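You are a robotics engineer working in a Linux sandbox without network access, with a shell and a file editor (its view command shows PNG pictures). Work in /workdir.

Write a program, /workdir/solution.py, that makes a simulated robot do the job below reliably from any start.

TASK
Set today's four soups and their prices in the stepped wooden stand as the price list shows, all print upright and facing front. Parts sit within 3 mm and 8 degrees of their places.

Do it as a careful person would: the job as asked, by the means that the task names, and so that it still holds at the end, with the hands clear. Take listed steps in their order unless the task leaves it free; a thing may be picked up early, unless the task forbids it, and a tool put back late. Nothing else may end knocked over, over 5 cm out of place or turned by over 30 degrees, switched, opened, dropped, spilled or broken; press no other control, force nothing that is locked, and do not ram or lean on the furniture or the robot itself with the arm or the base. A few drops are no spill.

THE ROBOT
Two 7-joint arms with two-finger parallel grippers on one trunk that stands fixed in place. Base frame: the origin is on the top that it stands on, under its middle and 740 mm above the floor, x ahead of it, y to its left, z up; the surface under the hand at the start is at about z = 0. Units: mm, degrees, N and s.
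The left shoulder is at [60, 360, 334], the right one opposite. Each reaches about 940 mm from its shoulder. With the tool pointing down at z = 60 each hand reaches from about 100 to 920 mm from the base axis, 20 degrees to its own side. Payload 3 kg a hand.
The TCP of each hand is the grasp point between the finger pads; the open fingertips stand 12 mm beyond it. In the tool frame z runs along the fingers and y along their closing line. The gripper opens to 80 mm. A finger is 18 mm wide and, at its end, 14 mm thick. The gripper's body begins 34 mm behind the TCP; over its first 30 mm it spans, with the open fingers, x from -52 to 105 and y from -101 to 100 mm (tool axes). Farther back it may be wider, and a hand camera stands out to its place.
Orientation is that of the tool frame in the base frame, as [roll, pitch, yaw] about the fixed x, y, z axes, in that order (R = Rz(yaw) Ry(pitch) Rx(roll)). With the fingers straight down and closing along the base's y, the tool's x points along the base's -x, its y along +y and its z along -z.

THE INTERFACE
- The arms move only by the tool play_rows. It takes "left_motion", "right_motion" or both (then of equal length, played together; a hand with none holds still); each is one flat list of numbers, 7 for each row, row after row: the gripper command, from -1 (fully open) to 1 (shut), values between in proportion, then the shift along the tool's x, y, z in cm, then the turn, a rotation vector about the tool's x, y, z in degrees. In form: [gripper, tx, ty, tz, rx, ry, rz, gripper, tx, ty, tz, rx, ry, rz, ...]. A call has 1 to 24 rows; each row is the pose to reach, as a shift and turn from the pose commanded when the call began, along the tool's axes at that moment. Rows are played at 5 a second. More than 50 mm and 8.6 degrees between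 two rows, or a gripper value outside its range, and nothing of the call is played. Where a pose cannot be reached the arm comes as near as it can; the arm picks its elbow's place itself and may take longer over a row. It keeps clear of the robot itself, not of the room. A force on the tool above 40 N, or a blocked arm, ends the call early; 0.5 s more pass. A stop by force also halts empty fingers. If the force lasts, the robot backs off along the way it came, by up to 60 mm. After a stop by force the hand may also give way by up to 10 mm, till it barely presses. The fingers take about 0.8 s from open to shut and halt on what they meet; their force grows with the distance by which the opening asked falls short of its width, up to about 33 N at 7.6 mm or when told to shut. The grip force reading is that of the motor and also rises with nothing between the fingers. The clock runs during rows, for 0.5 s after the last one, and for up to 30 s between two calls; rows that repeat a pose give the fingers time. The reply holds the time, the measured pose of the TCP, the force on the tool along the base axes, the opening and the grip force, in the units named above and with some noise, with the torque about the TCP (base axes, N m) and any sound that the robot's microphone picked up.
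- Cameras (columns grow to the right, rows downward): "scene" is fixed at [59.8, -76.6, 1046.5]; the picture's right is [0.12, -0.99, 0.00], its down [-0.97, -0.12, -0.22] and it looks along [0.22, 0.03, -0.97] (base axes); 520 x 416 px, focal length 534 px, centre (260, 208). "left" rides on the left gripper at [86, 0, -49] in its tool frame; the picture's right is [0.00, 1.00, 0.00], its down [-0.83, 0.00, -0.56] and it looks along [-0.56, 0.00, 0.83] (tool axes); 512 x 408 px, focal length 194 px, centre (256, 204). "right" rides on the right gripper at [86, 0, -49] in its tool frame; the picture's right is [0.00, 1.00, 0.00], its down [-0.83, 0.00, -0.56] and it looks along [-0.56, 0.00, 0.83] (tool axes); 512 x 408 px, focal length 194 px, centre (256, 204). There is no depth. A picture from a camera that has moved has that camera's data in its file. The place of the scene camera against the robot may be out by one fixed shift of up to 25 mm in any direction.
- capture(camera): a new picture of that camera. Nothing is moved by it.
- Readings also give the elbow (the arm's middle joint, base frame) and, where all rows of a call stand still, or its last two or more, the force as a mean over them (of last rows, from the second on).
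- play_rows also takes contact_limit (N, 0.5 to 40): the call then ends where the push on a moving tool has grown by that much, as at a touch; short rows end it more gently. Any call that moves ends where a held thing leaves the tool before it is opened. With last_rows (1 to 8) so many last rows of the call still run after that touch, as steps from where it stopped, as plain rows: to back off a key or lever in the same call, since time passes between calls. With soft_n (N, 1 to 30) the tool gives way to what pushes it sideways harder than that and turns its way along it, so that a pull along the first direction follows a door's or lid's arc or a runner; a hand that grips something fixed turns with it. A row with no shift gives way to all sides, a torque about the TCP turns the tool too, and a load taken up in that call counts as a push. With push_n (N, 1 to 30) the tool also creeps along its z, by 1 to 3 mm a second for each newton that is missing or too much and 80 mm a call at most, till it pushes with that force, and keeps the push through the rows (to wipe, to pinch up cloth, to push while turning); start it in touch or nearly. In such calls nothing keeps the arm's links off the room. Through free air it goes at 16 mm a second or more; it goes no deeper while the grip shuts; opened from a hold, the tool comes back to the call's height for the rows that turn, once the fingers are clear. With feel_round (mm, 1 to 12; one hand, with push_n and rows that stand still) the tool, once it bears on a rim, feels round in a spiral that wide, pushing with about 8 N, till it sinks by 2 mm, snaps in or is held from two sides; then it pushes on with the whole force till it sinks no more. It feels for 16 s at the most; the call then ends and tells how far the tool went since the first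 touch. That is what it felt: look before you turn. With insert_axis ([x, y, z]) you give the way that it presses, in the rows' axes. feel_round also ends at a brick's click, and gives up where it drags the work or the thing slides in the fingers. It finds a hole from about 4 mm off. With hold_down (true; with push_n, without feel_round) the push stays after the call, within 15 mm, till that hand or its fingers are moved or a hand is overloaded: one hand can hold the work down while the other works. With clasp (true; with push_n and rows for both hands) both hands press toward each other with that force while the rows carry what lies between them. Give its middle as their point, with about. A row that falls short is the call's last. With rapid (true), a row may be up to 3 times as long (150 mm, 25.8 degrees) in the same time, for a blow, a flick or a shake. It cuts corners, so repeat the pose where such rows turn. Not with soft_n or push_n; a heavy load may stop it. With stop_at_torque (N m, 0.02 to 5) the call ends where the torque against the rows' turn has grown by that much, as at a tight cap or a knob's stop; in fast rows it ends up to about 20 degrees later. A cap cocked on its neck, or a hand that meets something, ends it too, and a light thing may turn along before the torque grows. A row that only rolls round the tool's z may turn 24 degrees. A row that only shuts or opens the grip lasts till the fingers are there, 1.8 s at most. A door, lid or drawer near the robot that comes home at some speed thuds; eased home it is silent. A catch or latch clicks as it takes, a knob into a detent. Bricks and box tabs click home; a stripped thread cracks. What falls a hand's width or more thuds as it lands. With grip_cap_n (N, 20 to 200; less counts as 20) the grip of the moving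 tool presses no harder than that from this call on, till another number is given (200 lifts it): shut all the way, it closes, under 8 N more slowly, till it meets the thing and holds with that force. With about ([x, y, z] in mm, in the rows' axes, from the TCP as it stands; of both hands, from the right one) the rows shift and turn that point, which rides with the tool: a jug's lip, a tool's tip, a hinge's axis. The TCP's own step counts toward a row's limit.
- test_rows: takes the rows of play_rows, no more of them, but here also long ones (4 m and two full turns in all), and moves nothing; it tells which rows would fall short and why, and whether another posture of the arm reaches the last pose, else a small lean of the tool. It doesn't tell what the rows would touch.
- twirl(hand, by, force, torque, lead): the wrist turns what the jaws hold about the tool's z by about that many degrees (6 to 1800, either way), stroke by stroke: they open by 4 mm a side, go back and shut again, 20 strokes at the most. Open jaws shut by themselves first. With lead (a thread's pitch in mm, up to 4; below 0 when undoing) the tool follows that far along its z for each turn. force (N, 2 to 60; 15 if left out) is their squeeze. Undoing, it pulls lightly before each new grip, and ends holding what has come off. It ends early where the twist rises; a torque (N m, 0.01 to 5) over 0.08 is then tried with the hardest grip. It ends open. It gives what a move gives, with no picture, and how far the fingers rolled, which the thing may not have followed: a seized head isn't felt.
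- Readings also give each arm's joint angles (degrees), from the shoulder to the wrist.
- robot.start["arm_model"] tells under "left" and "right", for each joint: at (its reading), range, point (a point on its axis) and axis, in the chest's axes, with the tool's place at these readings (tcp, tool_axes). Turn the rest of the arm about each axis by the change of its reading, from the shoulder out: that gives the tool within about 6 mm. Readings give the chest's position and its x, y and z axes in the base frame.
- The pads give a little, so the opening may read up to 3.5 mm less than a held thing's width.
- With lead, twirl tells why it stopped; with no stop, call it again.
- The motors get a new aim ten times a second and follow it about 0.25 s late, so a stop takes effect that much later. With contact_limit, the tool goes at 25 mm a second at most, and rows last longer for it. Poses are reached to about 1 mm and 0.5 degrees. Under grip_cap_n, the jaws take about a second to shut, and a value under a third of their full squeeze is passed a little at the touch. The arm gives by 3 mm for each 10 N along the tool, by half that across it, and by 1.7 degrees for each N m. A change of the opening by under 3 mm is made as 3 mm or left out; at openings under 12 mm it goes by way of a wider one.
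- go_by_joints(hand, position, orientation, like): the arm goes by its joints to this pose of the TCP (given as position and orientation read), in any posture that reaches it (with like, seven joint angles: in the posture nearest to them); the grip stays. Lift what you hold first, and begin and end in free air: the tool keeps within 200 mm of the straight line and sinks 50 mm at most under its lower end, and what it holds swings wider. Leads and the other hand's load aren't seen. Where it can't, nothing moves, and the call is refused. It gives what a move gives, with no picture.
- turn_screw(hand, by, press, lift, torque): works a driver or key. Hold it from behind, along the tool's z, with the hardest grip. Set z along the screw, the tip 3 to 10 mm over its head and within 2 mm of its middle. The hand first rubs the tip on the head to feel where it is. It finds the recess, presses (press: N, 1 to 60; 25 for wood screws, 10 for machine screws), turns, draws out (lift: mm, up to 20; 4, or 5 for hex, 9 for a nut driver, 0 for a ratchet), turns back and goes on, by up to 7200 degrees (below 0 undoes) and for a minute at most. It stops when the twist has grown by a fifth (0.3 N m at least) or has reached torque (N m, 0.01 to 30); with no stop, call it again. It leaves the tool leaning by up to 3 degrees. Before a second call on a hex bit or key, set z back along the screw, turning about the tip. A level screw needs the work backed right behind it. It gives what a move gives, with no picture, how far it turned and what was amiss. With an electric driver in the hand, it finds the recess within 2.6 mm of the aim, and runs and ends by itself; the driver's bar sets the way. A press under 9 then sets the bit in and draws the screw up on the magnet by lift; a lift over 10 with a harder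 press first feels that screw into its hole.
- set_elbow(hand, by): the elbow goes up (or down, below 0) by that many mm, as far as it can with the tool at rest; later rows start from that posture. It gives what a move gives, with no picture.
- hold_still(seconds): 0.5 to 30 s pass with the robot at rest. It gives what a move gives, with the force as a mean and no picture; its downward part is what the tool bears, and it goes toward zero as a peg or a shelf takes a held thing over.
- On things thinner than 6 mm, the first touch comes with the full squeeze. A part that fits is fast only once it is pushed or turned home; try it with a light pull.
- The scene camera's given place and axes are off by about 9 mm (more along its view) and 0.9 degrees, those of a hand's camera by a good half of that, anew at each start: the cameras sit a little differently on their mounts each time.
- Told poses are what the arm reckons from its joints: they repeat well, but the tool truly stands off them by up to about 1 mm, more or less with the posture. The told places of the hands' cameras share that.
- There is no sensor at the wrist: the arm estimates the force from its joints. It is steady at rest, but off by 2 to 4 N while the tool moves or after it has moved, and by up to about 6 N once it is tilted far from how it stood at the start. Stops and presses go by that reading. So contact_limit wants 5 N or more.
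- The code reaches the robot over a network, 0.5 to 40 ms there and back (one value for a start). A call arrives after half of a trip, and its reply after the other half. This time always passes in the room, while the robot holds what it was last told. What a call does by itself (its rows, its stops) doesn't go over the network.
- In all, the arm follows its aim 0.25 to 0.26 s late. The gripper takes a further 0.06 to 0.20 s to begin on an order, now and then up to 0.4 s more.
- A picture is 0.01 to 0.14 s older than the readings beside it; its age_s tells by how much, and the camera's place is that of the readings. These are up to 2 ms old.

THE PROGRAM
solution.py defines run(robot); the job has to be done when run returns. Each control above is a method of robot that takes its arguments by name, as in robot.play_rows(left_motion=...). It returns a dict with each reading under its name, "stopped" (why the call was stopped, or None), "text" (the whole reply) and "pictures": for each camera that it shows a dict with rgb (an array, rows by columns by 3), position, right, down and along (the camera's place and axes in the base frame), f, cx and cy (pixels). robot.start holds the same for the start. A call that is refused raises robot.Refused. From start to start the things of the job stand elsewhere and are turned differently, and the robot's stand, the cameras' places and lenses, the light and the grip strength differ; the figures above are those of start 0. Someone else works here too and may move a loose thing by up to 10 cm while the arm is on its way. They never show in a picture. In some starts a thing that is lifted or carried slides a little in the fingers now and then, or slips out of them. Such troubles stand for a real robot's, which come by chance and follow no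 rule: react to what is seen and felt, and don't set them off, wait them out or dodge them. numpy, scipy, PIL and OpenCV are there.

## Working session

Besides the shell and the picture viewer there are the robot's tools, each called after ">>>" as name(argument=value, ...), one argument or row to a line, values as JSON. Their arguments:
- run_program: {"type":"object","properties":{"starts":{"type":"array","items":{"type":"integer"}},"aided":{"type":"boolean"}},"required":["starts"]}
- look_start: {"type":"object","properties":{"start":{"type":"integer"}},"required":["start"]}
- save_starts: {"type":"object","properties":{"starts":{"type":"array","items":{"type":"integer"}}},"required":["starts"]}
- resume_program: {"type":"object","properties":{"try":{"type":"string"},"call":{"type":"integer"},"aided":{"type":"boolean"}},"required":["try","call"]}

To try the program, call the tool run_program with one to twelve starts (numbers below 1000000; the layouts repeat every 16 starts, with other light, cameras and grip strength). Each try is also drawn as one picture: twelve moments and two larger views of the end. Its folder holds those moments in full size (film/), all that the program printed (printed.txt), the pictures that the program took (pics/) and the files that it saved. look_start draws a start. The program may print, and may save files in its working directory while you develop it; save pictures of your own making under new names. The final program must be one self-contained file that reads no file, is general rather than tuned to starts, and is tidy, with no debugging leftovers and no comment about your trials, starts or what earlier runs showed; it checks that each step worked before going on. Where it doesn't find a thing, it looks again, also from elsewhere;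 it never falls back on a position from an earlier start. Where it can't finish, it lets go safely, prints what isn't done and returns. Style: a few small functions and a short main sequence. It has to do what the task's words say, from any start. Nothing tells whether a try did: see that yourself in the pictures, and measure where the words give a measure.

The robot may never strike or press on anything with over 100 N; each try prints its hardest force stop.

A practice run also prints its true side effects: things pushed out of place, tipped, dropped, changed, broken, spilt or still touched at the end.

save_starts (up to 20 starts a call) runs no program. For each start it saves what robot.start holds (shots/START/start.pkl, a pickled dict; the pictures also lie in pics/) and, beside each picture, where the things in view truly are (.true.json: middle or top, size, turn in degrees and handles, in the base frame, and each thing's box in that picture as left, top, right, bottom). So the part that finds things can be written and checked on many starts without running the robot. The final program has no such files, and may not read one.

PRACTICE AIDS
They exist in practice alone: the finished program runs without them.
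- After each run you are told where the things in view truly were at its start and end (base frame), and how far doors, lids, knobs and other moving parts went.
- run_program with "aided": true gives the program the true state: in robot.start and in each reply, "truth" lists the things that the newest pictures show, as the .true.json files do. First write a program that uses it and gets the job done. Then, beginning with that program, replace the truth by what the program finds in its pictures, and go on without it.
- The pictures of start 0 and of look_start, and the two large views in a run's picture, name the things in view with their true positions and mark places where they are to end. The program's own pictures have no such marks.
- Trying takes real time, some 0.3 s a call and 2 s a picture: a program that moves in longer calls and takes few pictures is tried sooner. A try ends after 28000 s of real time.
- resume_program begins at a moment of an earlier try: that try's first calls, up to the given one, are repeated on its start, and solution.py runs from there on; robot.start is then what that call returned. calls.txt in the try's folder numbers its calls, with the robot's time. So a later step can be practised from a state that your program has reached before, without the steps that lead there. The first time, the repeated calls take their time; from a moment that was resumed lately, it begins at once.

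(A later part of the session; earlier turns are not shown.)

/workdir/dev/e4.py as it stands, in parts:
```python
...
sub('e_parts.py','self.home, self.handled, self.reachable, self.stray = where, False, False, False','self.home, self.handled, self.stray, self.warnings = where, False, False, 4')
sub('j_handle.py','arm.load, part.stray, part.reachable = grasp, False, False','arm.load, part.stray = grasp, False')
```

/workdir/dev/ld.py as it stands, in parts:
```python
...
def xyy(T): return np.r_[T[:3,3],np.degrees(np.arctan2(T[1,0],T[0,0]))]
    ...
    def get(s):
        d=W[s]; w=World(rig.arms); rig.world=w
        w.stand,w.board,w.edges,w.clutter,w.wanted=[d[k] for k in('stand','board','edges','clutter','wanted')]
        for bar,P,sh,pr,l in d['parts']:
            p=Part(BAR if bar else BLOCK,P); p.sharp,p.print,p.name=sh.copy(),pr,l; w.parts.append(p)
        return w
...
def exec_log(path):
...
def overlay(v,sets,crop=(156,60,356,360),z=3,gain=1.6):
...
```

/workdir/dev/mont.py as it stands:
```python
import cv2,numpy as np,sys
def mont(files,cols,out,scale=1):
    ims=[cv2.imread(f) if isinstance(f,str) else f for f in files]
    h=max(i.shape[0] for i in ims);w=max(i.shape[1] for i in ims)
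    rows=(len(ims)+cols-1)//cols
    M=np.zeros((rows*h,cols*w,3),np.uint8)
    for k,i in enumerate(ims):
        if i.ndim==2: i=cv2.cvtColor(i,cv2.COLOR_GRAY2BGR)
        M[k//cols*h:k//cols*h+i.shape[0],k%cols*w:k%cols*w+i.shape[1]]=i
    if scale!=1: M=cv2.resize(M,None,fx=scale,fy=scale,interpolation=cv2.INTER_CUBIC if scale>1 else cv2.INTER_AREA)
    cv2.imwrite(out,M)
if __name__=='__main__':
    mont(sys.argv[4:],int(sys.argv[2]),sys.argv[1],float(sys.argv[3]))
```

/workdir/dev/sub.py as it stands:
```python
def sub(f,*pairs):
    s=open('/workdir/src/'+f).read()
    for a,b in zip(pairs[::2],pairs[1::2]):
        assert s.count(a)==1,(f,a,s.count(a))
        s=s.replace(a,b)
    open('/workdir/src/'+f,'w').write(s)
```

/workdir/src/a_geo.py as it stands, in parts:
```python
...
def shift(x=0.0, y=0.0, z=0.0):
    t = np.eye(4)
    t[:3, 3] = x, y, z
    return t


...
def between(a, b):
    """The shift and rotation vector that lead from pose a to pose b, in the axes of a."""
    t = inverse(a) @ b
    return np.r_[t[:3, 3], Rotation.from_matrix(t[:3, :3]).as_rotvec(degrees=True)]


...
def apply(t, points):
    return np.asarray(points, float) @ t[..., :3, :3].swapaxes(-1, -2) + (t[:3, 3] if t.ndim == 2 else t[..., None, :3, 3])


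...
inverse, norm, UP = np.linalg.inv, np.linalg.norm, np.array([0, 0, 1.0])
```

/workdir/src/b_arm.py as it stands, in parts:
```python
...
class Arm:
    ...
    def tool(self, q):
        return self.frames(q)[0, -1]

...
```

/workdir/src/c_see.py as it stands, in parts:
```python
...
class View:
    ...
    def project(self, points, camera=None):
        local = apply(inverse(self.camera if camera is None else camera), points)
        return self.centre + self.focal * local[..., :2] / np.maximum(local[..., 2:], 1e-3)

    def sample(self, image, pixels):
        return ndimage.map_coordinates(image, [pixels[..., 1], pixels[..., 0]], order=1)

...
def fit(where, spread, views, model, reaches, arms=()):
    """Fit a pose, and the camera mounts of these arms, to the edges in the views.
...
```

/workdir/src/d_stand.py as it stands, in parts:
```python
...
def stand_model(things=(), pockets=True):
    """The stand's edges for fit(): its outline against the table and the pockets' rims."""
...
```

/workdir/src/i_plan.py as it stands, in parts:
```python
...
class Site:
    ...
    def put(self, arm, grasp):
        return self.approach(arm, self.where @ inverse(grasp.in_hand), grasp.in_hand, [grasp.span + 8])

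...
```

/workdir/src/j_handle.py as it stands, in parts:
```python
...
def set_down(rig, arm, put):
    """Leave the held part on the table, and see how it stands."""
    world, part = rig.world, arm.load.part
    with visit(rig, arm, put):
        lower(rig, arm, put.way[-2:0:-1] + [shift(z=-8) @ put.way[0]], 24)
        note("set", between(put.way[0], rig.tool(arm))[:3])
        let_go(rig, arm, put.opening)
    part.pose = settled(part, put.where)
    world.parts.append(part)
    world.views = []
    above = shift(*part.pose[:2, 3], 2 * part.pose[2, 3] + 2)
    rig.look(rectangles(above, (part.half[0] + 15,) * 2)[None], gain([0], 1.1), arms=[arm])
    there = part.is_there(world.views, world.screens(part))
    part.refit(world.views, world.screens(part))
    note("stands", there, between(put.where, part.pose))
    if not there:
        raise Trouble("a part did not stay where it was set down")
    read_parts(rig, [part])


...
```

```bash
cd /workdir; awk '$1>1520 && $1<1580 || $1>1745 && $1<1770 || $1>2080 && $1<2110 || $1>2230 && $1<2340' runs/031_start110/notes.txt | grep -v inspect | cut -c1-190;  echo; awk '$1>1950 && $1<1985' runs/031_start99/notes.txt | cut -c1-190; cat dev/t84.py | head -30
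```

```text
1525 131 c848 take 1.0 [0.2, -0.0, 0.0] [-20.0, 6.0, -1.0, 144.0, -0.0, 29.0, -16.0]
1533 131 c853 gripped 35 36.0 36.0 [0.5, -0.2, 0.5, 0.1, -0.3, -0.2]
1544 131 c859 set [-1.1, 0.2, -0.5]
1550 132 c865 stands True [-0.6, -0.0, -0.4, -0.0, 0.2, 0.0]
1553 133 c868 relay right [494.2, -524.5, 8.0] [0.0, 1.0, -0.0] [495.0, -525.0, 8.0] 112.32 72.36
1559 134 c872 take 1.0 [0.0, -0.0, 0.0] [-23.0, 6.0, 2.0, 144.0, -1.0, 30.0, -17.0]
1568 134 c877 gripped 0 36.0 36.0 [-0.7, 0.1, 0.4, -0.1, -0.0, -0.3]
1569 134 c878 !!Misfit the fingers did not get a part free [494, -524, 15] run/run/work/fill_next/relay/take
1749 148 c955 relay right [494.7, -525.5, 8.0] [0.0, 1.0, -0.0] [495.0, -525.0, 8.0] 126.49 72.41
1755 149 c959 take 1.0 [0.1, -0.0, 0.0] [-20.0, 7.0, -0.0, 143.0, 0.0, 30.0, -26.0]
1763 149 c964 gripped 35 36.0 36.0 [0.6, -0.7, -0.1, -0.0, -0.1, 0.0]
1766 149 c966 !!Trouble a part slipped out of the fingers [502, -524, 92] relay/take/visit/slide/call
2083 175 c1137 stands True [-0.0, 0.2, -0.6, 0.1, -0.0, -0.0]
2088 176 c1140 relay right [494.5, -525.4, 12.0] [1.0, 0.0, -0.0] [495.0, -525.0, 12.0] 56.44 56.48
2094 177 c1144 take 1.0 [-0.0, -0.3, -0.0] [-19.0, 6.0, -2.0, 144.0, 0.0, 30.0, -49.0]
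2102 177 c1149 gripped 16 16.0 16.0 [0.3, -0.1, 0.3, -0.0, -0.1, 0.2]
2105 177 c1151 !!Misfit the fingers did not get a part free [494, -524, 43] run/run/work/fill_next/relay/take
2232 189 c1202 survey parts 14 placed 7 matched 11 of 11 clutter 37 unread 1 lying [494.4, -524.5, 12.0, 1.0, 0.0, -0.0] cpu 526
2232 189 c1202 relay right [494.4, -524.5, 12.0] [1.0, 0.0, -0.0] [495.0, -525.0, 12.0] 99.96 75.97
2260 190 c1209 take 1.0 [-0.0, -0.1, 0.0] [-3.0, 9.0, -15.0, 138.0, -9.0, 42.0, -38.0]
2268 190 c1214 gripped 16 16.0 16.0 [-0.6, -0.3, 0.1, -0.0, -0.0, 0.2]
2278 190 c1220 !!Misfit the hand met something on its way down [496, -525, 36] run/work/fill_next/relay/set_down/lower
2291 190 c1227 !!Misfit the hand met something on its way down [497, -525, 36] run/run/work/free_hands/set_down/lower
2304 190 c1234 !!Misfit the hand met something on its way down [494, -560, 36] run/run/work/free_hands/set_down/lower
2316 190 c1241 !!Misfit the hand met something on its way down [496, -560, 36] run/run/work/free_hands/set_down/lower
2332 190 c1248 !!Misfit the hand met something on its way down [495, -560, 36] run/run/work/free_hands/set_down/lower
2337 190 c1251 !!Trouble a part slipped out of the fingers [499, -554, 140] set_down/visit/travel/hop/call

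1955 162 c1130 stands True [-0.0, 0.2, 1.1, -0.2, 0.0, 0.0]
1958 163 c1133 relay right [180.9, 105.4, 12.0] [1.0, -0.0, 0.0] [180.0, 105.0, 12.0] 71.03 71.47
1969 164 c1137 take 0.9 [0.0, 0.7, -0.0] [65.0, 8.0, 10.0, 141.0, -3.0, 31.0, -133.0]
1977 164 c1142 gripped 0 16.0 16.0 [-0.3, -0.1, 0.1, -0.1, -0.2, -0.1]
1979 164 c1143 !!Misfit the fingers did not get a part free [181, 105, 16] run/run/work/fill_next/relay/take
from ld import *
R=[]
for path in sys.argv[1:]:
    d,rig,w,view=exec_log(path)
    for n,c in enumerate(d['calls']):
        if c['k']!='go_by_joints': continue
        k=int(c['a']['hand']=='left'); arm=rig.arms[k]; a,b=c['q'][k],np.array(c['a']['like']); Q=np.linspace(a,b,25)
        sc=rig.scene(arm,MAST_BOXES+w.feet,hand_boxes(80),c['q'][1-k]); F=arm.frames(Q); P=F[:,-1,:3,3]
        mid=arm.balls(F); r=LINK_BALLS[:,4]
        mast=(norm(mid[:,:,None]-MAST_BALLS[:,:3],axis=-1)-r[:,None]-MAST_BALLS[:,3]).min()
        g=(rig.body_gaps(arm,F[:,-1],sc).min(),rig.link_gaps(arm,Q,sc).min(),mast,arm.slack(Q).min(),np.abs(b-a).max(),norm(P-np.linspace(P[0],P[-1],25),axis=1).max(),P[[0,-1],2].min()-P[:,2].min())
        R.append(('refused' in c,)+g)
        if 'refused' in c and not (R[-2][0]): print(path[-3:],n,arm.name[0],a.round().astype(int),b.round().astype(int),np.round(g).astype(int))
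R=np.array(R); ok=R[R[:,0]==0]; print(len(R),len(ok)); print(np.percentile(ok,[0,2,10,50,90,100],axis=0).round())
```

```bash
cd /workdir/dev; cat > t88.py <<'E'
from ld import *
d=pickle.load(open(sys.argv[1]+'/log.pkl','rb'))
for n in range(int(sys.argv[2]),int(sys.argv[3])):
    c=d['calls'][n]; r=c.get('r',{}); a=c['a']; h=a.get('hand') or a.get('camera') or ('left' if 'left_motion' in a else 'right')
    if c['k'] in('test_rows','hold_still') : continue
    rows=np.reshape(a.get(h+'_motion',[0]*7),(-1,7))
    print(n,c['k'][:5],h[0],len(rows),rows[-1,:4].round(1),a.get('contact_limit',''),r.get(h+'_position'),r.get(h+'_orientation'),r.get(h+'_wrist_force'),r.get(h+'_opening'),(r.get('stopped') or '')[:110])
E
python t88.py ../runs/031_start110 1144 1152; echo; python t88.py ../runs/031_start110 1209 1236
```

```text
1145 play_ r 9 [ 0.2 -0.1  0.   9.8] 8.0 [495.3, -525.0, 43.1] [-180.0, -0.1, -152.5] [0.3, 0.9, 1.0] 32.0 
1147 play_ r 10 [0.2 0.1 0.  2.7] 8.0 [494.9, -524.7, 16.3] [-180.0, -0.1, -152.5] [0.6, 1.6, 1.1] 32.0 
1148 play_ r 2 [1. 0. 0. 0.]  [494.8, -525.0, 15.3] [179.8, 0.4, -152.6] [-0.7, -0.9, 1.4] 16.0 
1149 play_ r 1 [ 1.  -0.   0.  -2.8] 20.0 [494.1, -524.5, 43.1] [-179.9, 0.0, -153.1] [-0.2, 0.1, -0.5] 0.0 stopped in row 1 (right hand): the held thing left the tool; the commanded pose is now the measured one
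1150 play_ r 2 [0.2 0.  0.  0. ]  [494.2, -524.5, 43.0] [-179.9, 0.0, -153.0] [0.0, 0.1, -0.4] 32.0 
1151 play_ r 7 [ 0.2 -0.  -0.1 -9.8]  [494.3, -524.7, 141.3] [-179.9, 0.0, -153.0] [2.1, -0.6, 1.3] 32.0 

1210 play_ r 9 [ 0.2 -2.  -0.   9.6] 8.0 [494.7, -524.8, 43.4] [180.0, -12.0, -153.4] [1.0, -1.5, 3.4] 32.0 
1212 play_ r 10 [ 0.2 -0.5  0.   2.7] 8.0 [493.7, -524.5, 16.5] [-180.0, -12.0, -152.9] [0.7, 2.4, 3.7] 32.0 
1213 play_ r 2 [1. 0. 0. 0.]  [493.7, -524.5, 16.4] [-180.0, -12.0, -152.9] [0.7, 2.4, 3.7] 16.0 
1214 play_ r 1 [ 1.   0.5 -0.  -2.6] 20.0 [494.3, -524.3, 42.8] [-180.0, -12.0, -152.9] [2.0, -1.5, 2.1] 14.7 
1215 play_ r 7 [ 1.   2.1 -0.  -9.6]  [493.8, -524.5, 141.6] [-180.0, -11.9, -153.3] [-0.3, -1.2, 3.2] 14.7 
1217 play_ r 9 [ 1.  -2.1 -0.1  9.6] 8.0 [495.4, -525.5, 43.6] [-179.9, -11.9, -153.3] [0.3, 0.2, 1.6] 14.7 
1219 play_ r 12 [ 1.  -0.7  0.1  3.5] 8.0 [495.5, -525.4, 36.3] [-180.0, -11.9, -153.3] [0.3, 0.4, 2.9] 14.7 stopped in row 5 (right hand): the force on the tool changed by as much as was asked; the commanded pose now l
1220 play_ r 1 [ 1.   0.2  0.1 -0.7]  [494.6, -524.7, 43.2] [-179.9, -11.9, -152.8] [-0.6, 0.4, 0.7] 14.7 
1221 play_ r 7 [ 1.   2.  -0.1 -9.6]  [495.8, -525.1, 141.2] [179.9, -12.5, -152.8] [0.9, 0.5, -1.2] 14.7 
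1222 go_by r 1 [0 0 0 0]  [495.4, -524.7, 141.2] [-179.9, -11.9, 27.0] [0.3, 0.0, 1.3] 14.7 
1224 play_ r 9 [ 1.  -2.   0.   9.6] 8.0 [495.9, -524.8, 43.8] [-179.9, -11.9, 27.1] [-0.6, 0.1, 1.4] 14.7 
1226 play_ r 12 [ 1.  -0.8 -0.   3.4] 8.0 [496.6, -524.6, 36.0] [-179.9, -11.9, 27.1] [1.6, 0.1, 2.7] 14.7 stopped in row 5 (right hand): the force on the tool changed by as much as was asked; the commanded pose now l
1227 play_ r 1 [ 1.   0.1 -0.  -0.8]  [494.0, -524.4, 43.5] [179.6, -12.1, 26.7] [0.6, -0.2, 2.2] 14.7 
1228 play_ r 7 [ 1.   2.2  0.2 -9.6]  [496.2, -525.2, 141.8] [180.0, -11.9, 27.1] [2.3, -1.5, 1.1] 14.7 
1229 go_by r 1 [0 0 0 0]  [494.8, -560.2, 141.7] [180.0, -12.1, -153.2] [-1.1, -0.7, 0.4] 14.7 
1231 play_ r 9 [ 1.  -2.   0.   9.6] 8.0 [494.3, -559.8, 43.0] [180.0, -12.1, -152.7] [-0.5, 0.3, 1.7] 14.7 
1233 play_ r 12 [ 1.  -0.7 -0.   3.4] 8.0 [494.4, -560.1, 36.0] [-180.0, -12.1, -152.8] [-1.6, -1.7, 2.8] 14.7 stopped in row 4 (right hand): the force on the tool changed by as much as was asked; the commanded pose now l
1234 play_ r 1 [ 1.   0.2 -0.  -0.7]  [494.1, -560.0, 43.5] [179.7, -11.7, -153.2] [-0.4, 1.7, 0.2] 14.7 
1235 play_ r 7 [ 1.   2.   0.  -9.6]  [494.6, -560.3, 141.4] [-179.9, -12.0, -153.2] [0.1, 0.4, 0.8] 14.7 
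```

```bash
cd /workdir/dev; python - <<'E'
from sub import sub
sub('j_handle.py','[shift(z=-8) @ put.way[0]], 24)','[shift(z=-8) @ put.way[0]], 36)')
E
cat t83.py; cat ../src/d_stand.py; grep -h "has been moved" ../runs/031*/notes.txt | cut -c1-140
```

```text
from ld import *
import os
rnd=np.random.default_rng(0); R=[]
for path in sys.argv[2:]:
    d,rig,w,view=exec_log(path); k=first(i for i,s in enumerate(d['shots']) if s['stand'] is not None and len(s['contents'])>5)
    for i in range(k,len(d['shots']),2):
        v=view(i); s=v.s; C=s['contents']; st=s['stand']; v.load=[(v.tool@v.held.in_hand,v.held.part.half+3)] if v.held else []
        spots=np.array([st@shift(POCKET_X[c],POCKET_Y[r],STEP_TOPS[r]) for r,c in w.wanted])
        if (v.sharpness(rectangles(spots, BLOCK[:2]), MAST_BOXES + stand_boxes(st)) > 0.4).sum() <= 3: continue
        row=[]
        for L in (0,10,25,60):
            a=rnd.uniform(0,6.28); T=st@shift(L*np.cos(a),L*np.sin(a)); C2=[((T@inverse(st)@c[0]) if c[0][2,3]>25 else c[0],c[1]) for c in C]
            M=stand_model(C2); T2,share=fit(T,[3,3,0,0,0,1],[v],M,[3,2]); E=M(v,T2); n=len(E[0][1])+len(E[1][1]); E=E[0][1]
            out=np.cross(E[:,1],UP); g=[v.sample(v.green,v.project(apply(T2,E[:,0]+k*out))) for k in(-4,4)] if len(E) else np.zeros((2,0))
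            row.append((share,n,len(E),(g[0]>0.3).sum()+(g[1]<-0.8).sum()))
        R.append(row)
pickle.dump(np.array(R,float),open(sys.argv[1],'wb'))


# ------------------------------------------------------------------ the stand and the price list

BLOCK, BAR = np.array([12.0, 8, 18]), np.array([62.5, 8, 18])  # half sizes
STAND_HALF, POCKET_DEPTH = np.array([151.0, 100]), 9.0
STEP_FRONTS, STEP_TOPS = np.array([-100.0, -50, 0, 50]), np.array([22.0, 42, 62, 82])
POCKET_X, POCKET_Y = (-78.8, 25.0, 55.0, 97.9, 127.9), STEP_FRONTS + 17.1
POCKET_RIMS = [(63.5, 9.0, 0.0)] + [(12.7, 8.7, 1.2)] * 4  # half sizes, and the depth of the chamfer
STEP_EDGES = np.concatenate([rectangle((-151.5, 151.5), (y - 0.4, y + 50.4), z, 8) for y, z in zip(STEP_FRONTS, STEP_TOPS)])
STAND_CORNERS = np.array([(x, y, z) for x in (-151, 151) for y, z in ((-100, 0), (-100, 20), (55, 82), (100, 82), (100, 0))])
POCKET_EDGES = np.concatenate([rectangle((x - a, x + a), (y + b, y - b), z - chamfer, 5)
                               for y, z in zip(POCKET_Y, STEP_TOPS) for x, (a, b, chamfer) in zip(POCKET_X, POCKET_RIMS)])
LIST_LEAN = 60.0  # the list's frame lies in its plane, at the table, with y up the sheet
LINE_Y, FIELD_X = (55.6, 106.7, 157.8, 209.0), (-103.7, 32.7, 71.8, 128.6, 168.0)
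LINE_EDGES = rectangle((-198.5, 198.5), (LINE_Y[0] - 24, LINE_Y[-1] + 24), 0, 8)
HEADING_EDGES = rectangle((-198.5, 198.5), (257, 300), 0, 12)


def stand_boxes(stand):
    return [box((-STAND_HALF[0], STAND_HALF[0]), (y, STAND_HALF[1]), (0, z), stand) for y, z in zip(STEP_FRONTS, STEP_TOPS)]


def stand_solids(stand):
    """The stand in more detail, with a groove for each row of pockets."""
    return [box((-STAND_HALF[0], STAND_HALF[0]), (y + front, y + back), (0, z - depth), stand)
            for y, z in zip(STEP_FRONTS, STEP_TOPS) for front, back, depth in ((0, 8, 0), (0, 50, POCKET_DEPTH), (26, 50, 0))]


def stand_model(things=(), pockets=True):
    """The stand's edges for fit(): its outline against the table and the pockets' rims."""
    def model(view, stand):
        steps, eye = stand_boxes(stand), view.camera[:3, 3]
        screens = steps + list(things) + MAST_BOXES + view.load
        beside = apply(stand, STEP_EDGES[:, 0] + 3 * np.cross(STEP_EDGES[:, 1], [0, 0, 1]))
        behind = eye + (beside - eye) * eye[2] / (eye[2] - beside[:, 2:])
        free = view.sees(apply(stand, STEP_EDGES[:, 0]), screens) & ~hidden(eye, behind, steps)
        rims = view.sees(apply(shift(z=1.2) @ stand, POCKET_EDGES[:, 0]), screens) & pockets
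        return [(-view.green, STEP_EDGES[free], 0.25), (view.grey, POCKET_EDGES[rims], 0.03)]
    return model


def woodiness(views, stands):
    """By how much wood outweighs everything else within the stand's outline in the views, for these poses."""
    scores = np.zeros(len(stands))
    for view in views:
        outlines = np.int32(np.clip(view.project(apply(stands, STAND_CORNERS)) / 4, -2000, 2000))
        for i, corners in enumerate(outlines):
            mask = cv2.fillConvexPoly(np.zeros_like(view.wood), cv2.convexHull(corners), 1)
            scores[i] += np.vdot(mask, view.wood)
    return scores


def find_stand(views, random):
    """The pose of the stand, wherever it is on the table."""
    spots = np.array([shift(x, y) for x in range(130, 560, 60) for y in range(-450, 500, 60)])
    stands = (spots[:, None] @ turn(2, np.arange(0, 360, 30))).reshape(-1, 4, 4)
    stand = climb(stands, functools.partial(woodiness, views), (25, 25, 0, 0, 0, 12), (40, 30, 20, 15, 10, 8, 5), random)[0]
    return fit(stand, [8, 8, 0, 0, 0, 3], views, stand_model(pockets=False), [5, 3])[0]


def list_model(view, board):
    """The list's edges for fit(): those of its orange lines and of its green heading."""
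    return [(image, edges[view.sees(apply(board, edges[:, 0]))], 0.3)
            for image, edges in ((-view.green, LINE_EDGES), (view.green, HEADING_EDGES))]


def find_list(views):
    """The rough pose of the price list, from the colours of its heading, its lines and its margins."""
    places = np.array([shift(x, y) for x in range(380, 640, 8) for y in range(-350, 350, 10)])
    boards = (places[:, None] @ turn(2, np.arange(-110, -69, 4)) @ turn(0, LIST_LEAN)).reshape(-1, 4, 4)
    marks = [(2, 20, [(x, 278, 0) for x in (-190, -165, -140, 140, 165, 190)]),
             (-20, -0.8, [(x, y + 10, 0) for x in (-192, -14, 10, 100, 191) for y in LINE_Y]),
             (-0.7, 0.6, [(x, y, 0) for x in (-170, -100, -35, 72, 168) for y in LINE_Y[::3] + (20, 245)])]
    scores = sum(np.prod([view.sample(blur((view.green > low) & (view.green < high), 2), view.project(apply(boards, spots))).mean(1)
                          for low, high, spots in marks], 0) for view in views)
    return boards[scores.argmax()] if scores.max() > 0.03 else None


def read_list(view, board):
    """The print that belongs in each pocket, by step and place; an orange field stays empty."""
    wanted = {}
    for (step, y), (place, x) in itertools.product(enumerate(LINE_Y), enumerate(FIELD_X)):
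        field, half = board @ shift(x, y), (13, 17.5) if place else (80, 17.5)
        if np.median(view.flattened(view.green, field, -np.array(half), half[1] / 4, (6, 9))) > -0.7:
            wanted[step, place] = glyph(ink(view.patch(field, half)))
    return wanted


def is_name(patch):
    return patch.shape[1] > 2 * patch.shape[0]


def ink(patch):
    """How much each pixel stands out of its row: dark for a name, bright for a digit."""
    ground = cv2.morphologyEx(patch, cv2.MORPH_CLOSE if is_name(patch) else cv2.MORPH_OPEN, np.ones((1, 61)))
    return np.abs(patch - ground) / (ground if is_name(patch) else patch.max() + 0.15)


def extent(profile, gap):
    """The middle and the length of the longest stretch in which a profile is high, but for short gaps."""
    high = np.flatnonzero(profile >= 0.35 * np.percentile(profile, 95))
    run = max(np.split(high, np.flatnonzero(np.diff(high) > gap) + 1), key=len)
    return (run[0] + run[-1]) / 2, run[-1] - run[0] + 1


def glyph(inked):
    """Print cut out by its own middle and size, so that prints of any size can be compared."""
    inked = np.maximum(inked - np.percentile(inked, 8, axis=0), 0)
    inked = np.float32(np.minimum(inked / (np.percentile(inked, 98) + 1e-6), 1))
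    gaps = (20, 1) if is_name(inked) else (1, 1)
    middle, lengths = np.transpose([extent(np.percentile(inked, 92, axis=axis), gaps[axis]) for axis in (0, 1)])
    size, steps = ((160, 24), lengths / (144, 19)) if is_name(inked) else ((24, 32), lengths[[1, 1]] / 26)
    cut = np.c_[np.diag(steps), middle - steps * (np.array(size) - 1) / 2]
    return cv2.warpAffine(inked, cut, size, flags=cv2.INTER_LINEAR | cv2.WARP_INVERSE_MAP)


def likeness(a, b):
    """The correlation of two prints, once they are laid over each other and made equally sharp."""
    if a.shape != b.shape:
        return 0.0
    warp = np.eye(2, 3, dtype=np.float32)
    try:
        warp = cv2.findTransformECC(a, b, warp, cv2.MOTION_AFFINE, (cv2.TERM_CRITERIA_COUNT, 20, 0), None, 5)[1]
    except cv2.error:
        pass
    if np.abs(warp[:, :2] - np.eye(2)).max() < 0.27:
        b = cv2.warpAffine(b, warp, a.shape[::-1], flags=cv2.INTER_LINEAR | cv2.WARP_INVERSE_MAP)
    return max(np.corrcoef(blur(a, one).ravel(), blur(b, other).ravel())[0, 1]
               for one, other in ((0.5, 0.5), (1, 0.5), (1.5, 0.5), (0.5, 1), (0.5, 1.5)))
1171 101 c642 !!Misfit the stand has been moved [336, 111, 76] deliver/insert/insert/look_at_stand/picture/check_stand
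11192 861 c6625 !!Misfit the stand has been moved [175, 50, 170] relay/set_down/read_parts/look/picture/check_stand
1295 119 c751 !!Misfit the stand has been moved [307, 145, 76] deliver/insert/insert/look_at_stand/picture/check_stand
1509 137 c842 !!Misfit the stand has been moved [307, 120, 75] deliver/insert/insert/look_at_stand/picture/check_stand
1034 101 c596 !!Misfit the stand has been moved [325, -96, 76] deliver/insert/insert/look_at_stand/picture/check_stand
2748 245 c1648 !!Misfit the stand has been moved [258, 39, 164] fill_next/relay/set_down/look/picture/check_stand
2950 262 c1742 !!Misfit the stand has been moved [281, 163, 186] fill_next/relay/set_down/look/picture/check_stand
3109 276 c1800 !!Misfit the stand has been moved [181, 70, 139] work/fill_next/relay/take/picture/check_stand
3304 293 c1893 !!Misfit the stand has been moved [282, 163, 186] fill_next/relay/set_down/look/picture/check_stand
3518 310 c1990 !!Misfit the stand has been moved [282, 164, 186] fill_next/relay/set_down/look/picture/check_stand
```

```bash
cd /workdir; cat src/c_see.py
```

```text
# ------------------------------------------------------------------ seeing

TABLE_GREEN = 0.085  # the table's greenness once the colour cast is taken out
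CELL, CHART_CORNER, CHART_SIZE = 2.0, np.array([-100.0, -800]), (450, 800)
CELLS = np.stack(np.meshgrid(*map(np.arange, CHART_SIZE)), -1) * CELL + CHART_CORNER


def greenness(red, green):
    return (green - red) / (green + red + 30)


def red_gain(red, green):
    """The factor on red that takes the colour cast out of a picture that mostly shows the table."""
    hue = greenness(red, green)
    table = np.abs(hue - np.percentile(hue[(hue > 0.04) & (hue < 0.16)], 70)) < 0.02
    red, green = np.median(red[table]), np.median(green[table])
    return float((green - TABLE_GREEN * (green + 30)) / (red * (1 + TABLE_GREEN)))


def blur(image, sigma):
    return cv2.GaussianBlur(np.asarray(image, np.float32), (0, 0), sigma)


class View:
    """A picture of a hand camera; balls are the parts of the robot that may stand in it."""

    def __init__(self, shot, arm, tool, balls):
        self.told, self.arm, self.tool, self.balls = told_camera(shot), arm, tool, balls
        self.hand = [(tool @ where, half + 2) for where, half in hand_boxes(arm.opening)[:FINGERS + 2]]
        self.load = [(tool @ where, half + 3) for where, half in arm.hand()[HAND_BOXES:]]
        self.focal, self.centre = shot["f"], np.array([shot["cx"], shot["cy"]]) - 0.5
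        self.size = np.array(shot["rgb"].shape[1::-1])
        red, green, blue = cv2.split(blur(shot["rgb"], 0.5))
        arm.red_gain = arm.red_gain or red_gain(red, green)
        self.green = greenness(red * arm.red_gain, green) / TABLE_GREEN
        self.grey = (red + green + blue) / 3
        self.grey /= self.grey.mean()
        plain = (np.abs(self.green - 1.1) < 0.4) & (self.grey > 0.42)
        self.shade = self.grey * (blur(plain, 9) + 1e-3) / (blur(self.grey * plain, 9) + 1e-3)
        self.table = np.min([self.green, 1.5 * self.shade - 0.3, 2 - 15 * greenness(green, blue)], 0)
        self.usable = ~self.doubtful()
        self.table[~self.usable | (blur(self.green > 1.9, 2) > 0.03)] = 0
        self.wood = blur(np.where(self.green < -0.8, 1, -1) * self.usable, 1.5)[2::4, 2::4].copy()

    @property
    def camera(self):
        return self.told @ self.arm.mount_error

    def project(self, points, camera=None):
        local = apply(inverse(self.camera if camera is None else camera), points)
        return self.centre + self.focal * local[..., :2] / np.maximum(local[..., 2:], 1e-3)

    def sample(self, image, pixels):
        return ndimage.map_coordinates(image, [pixels[..., 1], pixels[..., 0]], order=1)

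    def sees(self, points, boxes=()):
        """Which points lie in the picture and are hidden neither by the robot nor by these boxes."""
        pixels = self.project(points)
        seen = ((pixels > 3) & (pixels < self.size - 4)).all(-1)
        seen[seen] = ~hidden(self.camera[:3, 3], points[seen], self.hand + list(boxes), self.balls)
        return seen

    def sharpness(self, corners, boxes):
        """How finely the picture shows these rectangles; 0 for those that are partly hidden."""
        sharp = sharpness(self.camera[None], self.focal, corners, self.size[1] / 2)[0]
        return sharp * self.sees(probes(corners), boxes).all(1)

    def rays(self, step):
        """The lines of sight through squares of step pixels, each as far as a depth of 1 mm."""
        pixels = np.stack(np.meshgrid(*[np.arange((step - 1) / 2, size, step) for size in self.size]), -1)
        return np.dstack([(pixels - self.centre) / self.focal, np.ones(pixels.shape[:2])]) @ self.camera[:3, :3].T

    def depths(self, boxes):
        """For each pixel the depth of the nearest of these boxes."""
        depths = np.array([ray_lengths(self.camera[:3, 3], row, boxes) for row in self.rays(2)])
        return cv2.resize(depths, self.size.tolist(), interpolation=cv2.INTER_NEAREST)

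    def doubtful(self):
        """The pixels that may show the robot, or show the table too coarsely."""
        eye = self.camera[:3, 3]
        ends = eye + 650 * self.rays(4)
        hand, body = (hidden(eye, ends.reshape(-1, 3), *screens).reshape(ends.shape[:2])
                      for screens in ((self.hand + self.load,), (MAST_BOXES, self.balls)))
        mask = cv2.dilate(np.uint8(hand), np.ones((7, 7))) | body | (ends[..., 2] > 0) | (unit(ends - eye)[..., 2] > -0.4)
        return cv2.resize(mask, self.size.tolist(), interpolation=cv2.INTER_NEAREST) > 0

    def flattened(self, image, plane, corner, step, size):
        """An image as it appears on the x-y plane of a pose, in a grid from a corner on."""
        lens = np.array([[self.focal, 0, self.centre[0]], [0, self.focal, self.centre[1]], [0, 0, 1]])
        raster = np.array([[step, 0, corner[0]], [0, step, corner[1]], [0, 0, 0], [0, 0, 1]])
        return cv2.warpPerspective(image, lens @ (inverse(self.camera) @ plane)[:3] @ raster, size,
                                   flags=cv2.INTER_LINEAR | cv2.WARP_INVERSE_MAP)

    def chart(self, image, height):
        return self.flattened(np.float32(image), shift(z=height), CHART_CORNER, CELL, CHART_SIZE)

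    def patch(self, face, half):
        """The grey picture of a rectangle, at two pixels a millimetre."""
        return self.flattened(self.grey, face, 0.25 - np.array(half), 0.5, (int(4 * half[0]), int(4 * half[1])))


def ray_lengths(eye, rays, boxes):
    """After how many of its own lengths each ray from the eye meets a box."""
    poses, halves = stack(boxes)
    begin, along = (eye - poses[:, None, :3, 3]) @ poses[:, :3, :3], rays @ poses[:, :3, :3] + 1e-9
    a, b = (-halves[:, None] - begin) / along, (halves[:, None] - begin) / along
    enter, leave = np.minimum(a, b).max(2), np.maximum(a, b).min(2)
    return np.where((enter < leave) & (enter > 0), enter, np.inf).min(0)


def hidden(eye, points, boxes, balls=()):
    """Which points are hidden from the eye by boxes or balls."""
    rays = points - eye
    blocked = ray_lengths(eye, rays, boxes) < 1 - 1.5 / norm(rays, axis=1)
    if len(balls):
        ahead = unit(rays) @ (balls[:, :3] - eye).T
        aside = ((balls[:, :3] - eye) ** 2).sum(1) - ahead ** 2
        blocked |= ((aside < balls[:, 3] ** 2) & (ahead > 0) & (ahead < norm(rays, axis=1)[:, None])).any(1)
    return blocked


def find_rectangles(chart, half, yaw_step, least, margins=(1.5, 8)):
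    """Yields the level poses at which a rectangle is filled in a chart while its rim is not, best first."""
    reach = int((norm(half) + margins[1]) / CELL)
    spots = (np.stack(np.meshgrid(*[np.arange(-reach, reach + 1)] * 2), -1) * CELL)
    scores, yaws = np.zeros(chart.shape, np.float32), np.zeros(chart.shape)
    for yaw in np.arange(0, 180, yaw_step):
        out = (np.abs(spots @ turn(2, yaw)[:2, :2]) - half).max(-1)
        inside, rim = out < -1, (out > margins[0]) & (out < margins[1])
        score = cv2.filter2D(chart, -1, inside / inside.sum() - rim / rim.sum(), borderType=cv2.BORDER_CONSTANT)
        yaws[score > scores], scores = yaw, np.maximum(score, scores)
    while scores.max() > least:
        best = np.unravel_index(scores.argmax(), scores.shape)
        found = shift(*CELLS[best]) @ turn(2, yaws[best])
        yield found, scores[best]
        scores[covered([(found, np.array(half))], 7)] = 0


def covered(boxes, margin):
    """The cells of a chart under these boxes."""
    mask = np.zeros(CHART_SIZE[::-1], np.uint8)
    for where, half in boxes:
        half = np.r_[half + margin, 0][:3]
        corners = apply(where, half * grid(*[(-1, 1)] * 3))[:, :2]
        cv2.fillConvexPoly(mask, cv2.convexHull(np.int32((corners - CHART_CORNER) / CELL + 0.5)), 1)
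    return mask > 0


def outline(corners, spacing, inset=2.0):
    """Points along a line of corners, each with its direction: shape (n, 2, 3)."""
    corners, out = np.array(corners, float), []
    for a, b in zip(corners[:-1], corners[1:]):
        length = norm(b - a)
        out += [(a + unit(b - a) * s, unit(b - a)) for s in np.linspace(inset, length - inset, 1 + int(length / spacing))]
    return np.array(out)


def rectangle(x, y, z, spacing):
    """The outline of a level rectangle, anticlockwise seen from above."""
    return outline([(x[i], y[j], z) for i, j in ((0, 0), (1, 0), (1, 1), (0, 1), (0, 0))], spacing)


def find_edges(view, image, edges, reach, least):
    """Search across model edges for a rise of the image to their left; gives pixels, normals and which were found."""
    pixels = view.project(edges[:, 0])
    along = unit(view.project(edges[:, 0] + 0.5 * edges[:, 1]) - pixels)
    normals = np.c_[along[:, 1], -along[:, 0]]
    steps = np.arange(-reach - 1, reach + 1.01, 0.5)
    lines = pixels[:, None] + steps[:, None] * normals[:, None]
    profile = np.mean([view.sample(image, lines + s * along[:, None]) for s in (-1, 0, 1)], 0)
    rise, steps = (profile[:, 2:] - profile[:, :-2]), steps[1:-1]
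    peaks = (rise[:, 1:-1] >= rise[:, :-2]) & (rise[:, 1:-1] > rise[:, 2:]) & (rise[:, 1:-1] > least)
    best = 1 + (peaks * np.sqrt(np.abs(rise[:, 1:-1])) * np.exp(-(steps[1:-1] / reach) ** 2)).argmax(1)
    a, b, c = (rise[np.arange(len(best)), best + k] for k in (-1, 0, 1))
    offset = steps[best] + 0.25 * np.clip((a - c) / np.minimum(a - 2 * b + c, -1e-9), -1, 1)
    return pixels + offset[:, None] * normals, normals, peaks.any(1)


def fit(where, spread, views, model, reaches, arms=()):
    """Fit a pose, and the camera mounts of these arms, to the edges in the views.

    spread tells how far each of the pose's six freedoms may be off. model(view, pose) lists the visible edges
    as (image, edges in the thing's frame, least rise). Gives the pose and the share of edges that agree with it.
    """
    spread = np.r_[np.maximum(spread, 1e-4), np.tile([5, 5, 5, 0.6, 0.6, 0.6], len(arms))]
    x = np.r_[np.zeros(6), *[between(np.eye(4), arm.mount_error) for arm in arms]]

    def misses(x, matches):
        mounts = {arm: twist(x[6 * i + 6:6 * i + 12]) for i, arm in enumerate(arms)}
        placed = where @ twist(x[:6])
        return np.concatenate([((view.project(apply(placed, points), view.told @ mounts.get(view.arm, view.arm.mount_error))
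                                 - pixels) * normals).sum(1) for view, points, pixels, normals in matches])

    for reach in reaches:
        placed, matches, count = where @ twist(x[:6]), [], 0
        for view in views:
            zoom = np.clip(view.focal / apply(inverse(view.camera), placed[:3, 3])[2], 1, 2)
            for image, edges, least in model(view, placed):
                if len(edges):
                    moved = np.stack([apply(placed, edges[:, 0]), edges[:, 1] @ placed[:3, :3].T], 1)
                    pixels, normals, found = find_edges(view, image, moved, round(reach * zoom), least)
                    matches.append((view, edges[found, 0], pixels[found], normals[found] / zoom))
                    count += len(edges)
        if sum(len(match[1]) for match in matches) < 6:
            return placed, 0.0
        miss = misses(x, matches)
        slopes = np.array([(misses(x + 0.01 * e, matches) - miss) / 0.01 for e in np.eye(len(x))]).T
        step = np.zeros(len(x))
        for scale in np.geomspace(reach, max(reach / 5, 0.4), 6):
            weights = 1 / (1 + ((miss + slopes @ step) / scale) ** 2) ** 2
            step = -np.linalg.solve(slopes.T * weights @ slopes + np.diag(spread ** -2),
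                                    slopes.T * weights @ miss + x / spread ** 2)
        x += step
        for i, arm in enumerate(arms):
            arm.mount_error = twist(x[6 * i + 6:6 * i + 12])
    return where @ twist(x[:6]), (np.abs(miss + slopes @ step) < 1).sum() / count


def rectangles(frames, half):
    """The corners of rectangles in the x-y planes of these poses."""
    return apply(frames, np.array([(-1, -1, 0), (1, -1, 0), (1, 1, 0), (-1, 1, 0)]) * np.r_[half, 0])


def probes(corners):
    """Points spread over rectangles (m, 4, 3)."""
    return np.concatenate([corners, (corners + np.roll(corners, 1, 1)) / 2, corners.mean(1, keepdims=True)], 1)


def sharpness(cameras, focal, corners, lowest):
    """Pixels a millimetre, in their worst direction, on rectangles (m, 4, 3) for cameras (n, 4, 4).

    It is 0 for those that face away, leave the picture or reach below the row lowest, counted from its middle.
    """
    local = (corners.reshape(-1, 3) - cameras[:, None, :3, 3]) @ cameras[:, :3, :3]
    pixels = (focal * local[..., :2] / np.maximum(local[..., 2:], 1e-3)).reshape(len(cameras), -1, 4, 2)
    inside = ((pixels > (-243, -191)) & (pixels < (243, lowest))).all((2, 3))
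    u, v = [(pixels[:, :, a] + pixels[:, :, 2] - pixels[:, :, 0] - pixels[:, :, b])
            / (2 * norm(corners[:, a] - corners[:, 0], axis=1)[:, None]) for a, b in ((1, 3), (3, 1))]
    area = u[..., 1] * v[..., 0] - u[..., 0] * v[..., 1]
    total = (u ** 2 + v ** 2).sum(-1) / 2 + 1e-9
    return inside * np.maximum(area, 0) / np.sqrt(total + np.sqrt(np.maximum(total ** 2 - area ** 2, 0)))
```

```bash
cd /workdir/dev; cat > t89.py <<'E'
from ld import *
ims=[]
for s,ks in ((104,[101]),(108,[119,137]),(98,[101,245,262,276])):
    d,rig,w,view=exec_log('../runs/031_start%d'%s)
    for k in ks:
        v=view(k-1); S=v.s; st=S['stand']; v.load=[(v.tool@v.held.in_hand,v.held.part.half+3)] if v.held else []
        M=stand_model(S['contents']); T2,share=fit(st,[3,3,0,0,0,1],[v],M,[3,2]); E=M(v,T2); rim=E[0][1]
        g=[v.sample(v.green,v.project(apply(T2,rim[:,0]+np.cross(rim[:,1],k*UP)))) for k in(-4,4)]
        tr=[t for t in S['truth'] if 'stand' in t['name']]
        print(s,k,'share %.2f'%share,len(rim),len(E[1][1]),(g[0]>.3).sum(),(g[1]<-.8).sum(),xyy(st)[[0,1,3]],between(st,T2)[[0,1,5]],tr and (tr[0]['centre'],tr[0]['yaw']))
        ims.append(overlay(v,[(apply(T2,rim[:,0]),(0,0,255)),(apply(T2,E[1][1][:,0]),(255,255,0))],crop=(0,0,512,408),z=1))
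cv2.imwrite('/tmp/o.png',mont(ims,3))
E
python t89.py
```

```text
Traceback (most recent call last):
  File "/workdir/dev/t89.py", line 4, in <module>
    d,rig,w,view=exec_log('../runs/031_start%d'%s)
                 ~~~~~~~~^^^^^^^^^^^^^^^^^^^^^^^^^
  File "/workdir/dev/ld.py", line 64, in exec_log
    d=pickle.load(open(path+'/log.pkl','rb'))
EOFError: Ran out of input
```

View /tmp/o.png

```text
The path /tmp/o.png does not exist. Please provide a valid path.
```

```bash
cd /workdir/dev; ls -la ../runs/031*/log.pkl; df -h /workdir | tail -1; du -sh ../runs; ls ../runs/031_start104/pics | wc -l; sed -i 's/((104,\[101\]),(108,\[119,137\]),(98/((98/' t89.py; python t89.py
```

```text
-rw-r--r-- 1 agent agent  909006759 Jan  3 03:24 ../runs/031_start104/log.pkl
-rw-r--r-- 1 agent agent  286238701 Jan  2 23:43 ../runs/031_start107/log.pkl
-rw-r--r-- 1 agent agent 1323577494 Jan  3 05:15 ../runs/031_start108/log.pkl
-rw-r--r-- 1 agent agent  185471439 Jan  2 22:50 ../runs/031_start110/log.pkl
-rw-r--r-- 1 agent agent  246267600 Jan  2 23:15 ../runs/031_start96/log.pkl
-rw-r--r-- 1 agent agent  125987807 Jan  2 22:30 ../runs/031_start97/log.pkl
-rw-r--r-- 1 agent agent  248932866 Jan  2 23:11 ../runs/031_start98/log.pkl
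-rw-r--r-- 1 agent agent  158163057 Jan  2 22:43 ../runs/031_start99/log.pkl
/dev/vda        252G   11G   71G  13% /
8.8G	../runs
3008Traceback (most recent call last):
  File "/workdir/dev/t89.py", line 3, in <module>
    for s,ks in ((98,[101,245,262,276])):
        ^^^^
TypeError: cannot unpack non-iterable int object
```

```bash
cd /workdir/dev; free -g | head -2; sed -i 's/((98,\[101,245,262,276\])):/((98,[101,245,262,276]),):/' t89.py; python t89.py
```

```text
               total        used        free      shared  buff/cache   available
Mem:               3           0           2           0           1           3
98 101 share 0.51 39 178 0 8 [358.44 -42.49 -90.87] [-0.19 -0.05 -0.13] ([358.0, -42.0, 44.0], -91.0)
98 245 share 0.47 29 252 0 9 [359.99 -43.04 -91.45] [-0.61 -1.01  0.4 ] ([358.0, -42.0, 44.0], -91.0)
98 262 share 0.44 9 224 0 4 [358.71 -43.13 -90.98] [0.11 0.63 0.48] ([358.0, -42.0, 44.0], -91.0)
98 276 share 0.42 9 153 0 4 [358.67 -42.95 -90.98] [-0.62  0.7  -0.16] ([358.0, -42.0, 44.0], -91.0)Traceback (most recent call last):
  File "/workdir/dev/t89.py", line 12, in <module>
    cv2.imwrite('/tmp/o.png',mont(ims,3))
                             ~~~~^^^^^^^
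TypeError: mont() missing 1 required positional argument: 'out'
```

View /tmp/o.png

```text
The path /tmp/o.png does not exist. Please provide a valid path.
```

```bash
cd /workdir/dev; cat mont.py; sed -i "s#cv2.imwrite('/tmp/o.png',mont(ims,3))#mont(ims,2,'/tmp/o.png')#" t89.py; python t89.py >/dev/null
```

```text
import cv2,numpy as np,sys
def mont(files,cols,out,scale=1):
    ims=[cv2.imread(f) if isinstance(f,str) else f for f in files]
    h=max(i.shape[0] for i in ims);w=max(i.shape[1] for i in ims)
    rows=(len(ims)+cols-1)//cols
    M=np.zeros((rows*h,cols*w,3),np.uint8)
    for k,i in enumerate(ims):
        if i.ndim==2: i=cv2.cvtColor(i,cv2.COLOR_GRAY2BGR)
        M[k//cols*h:k//cols*h+i.shape[0],k%cols*w:k%cols*w+i.shape[1]]=i
    if scale!=1: M=cv2.resize(M,None,fx=scale,fy=scale,interpolation=cv2.INTER_CUBIC if scale>1 else cv2.INTER_AREA)
    cv2.imwrite(out,M)
if __name__=='__main__':
    mont(sys.argv[4:],int(sys.argv[2]),sys.argv[1],float(sys.argv[3]))
```

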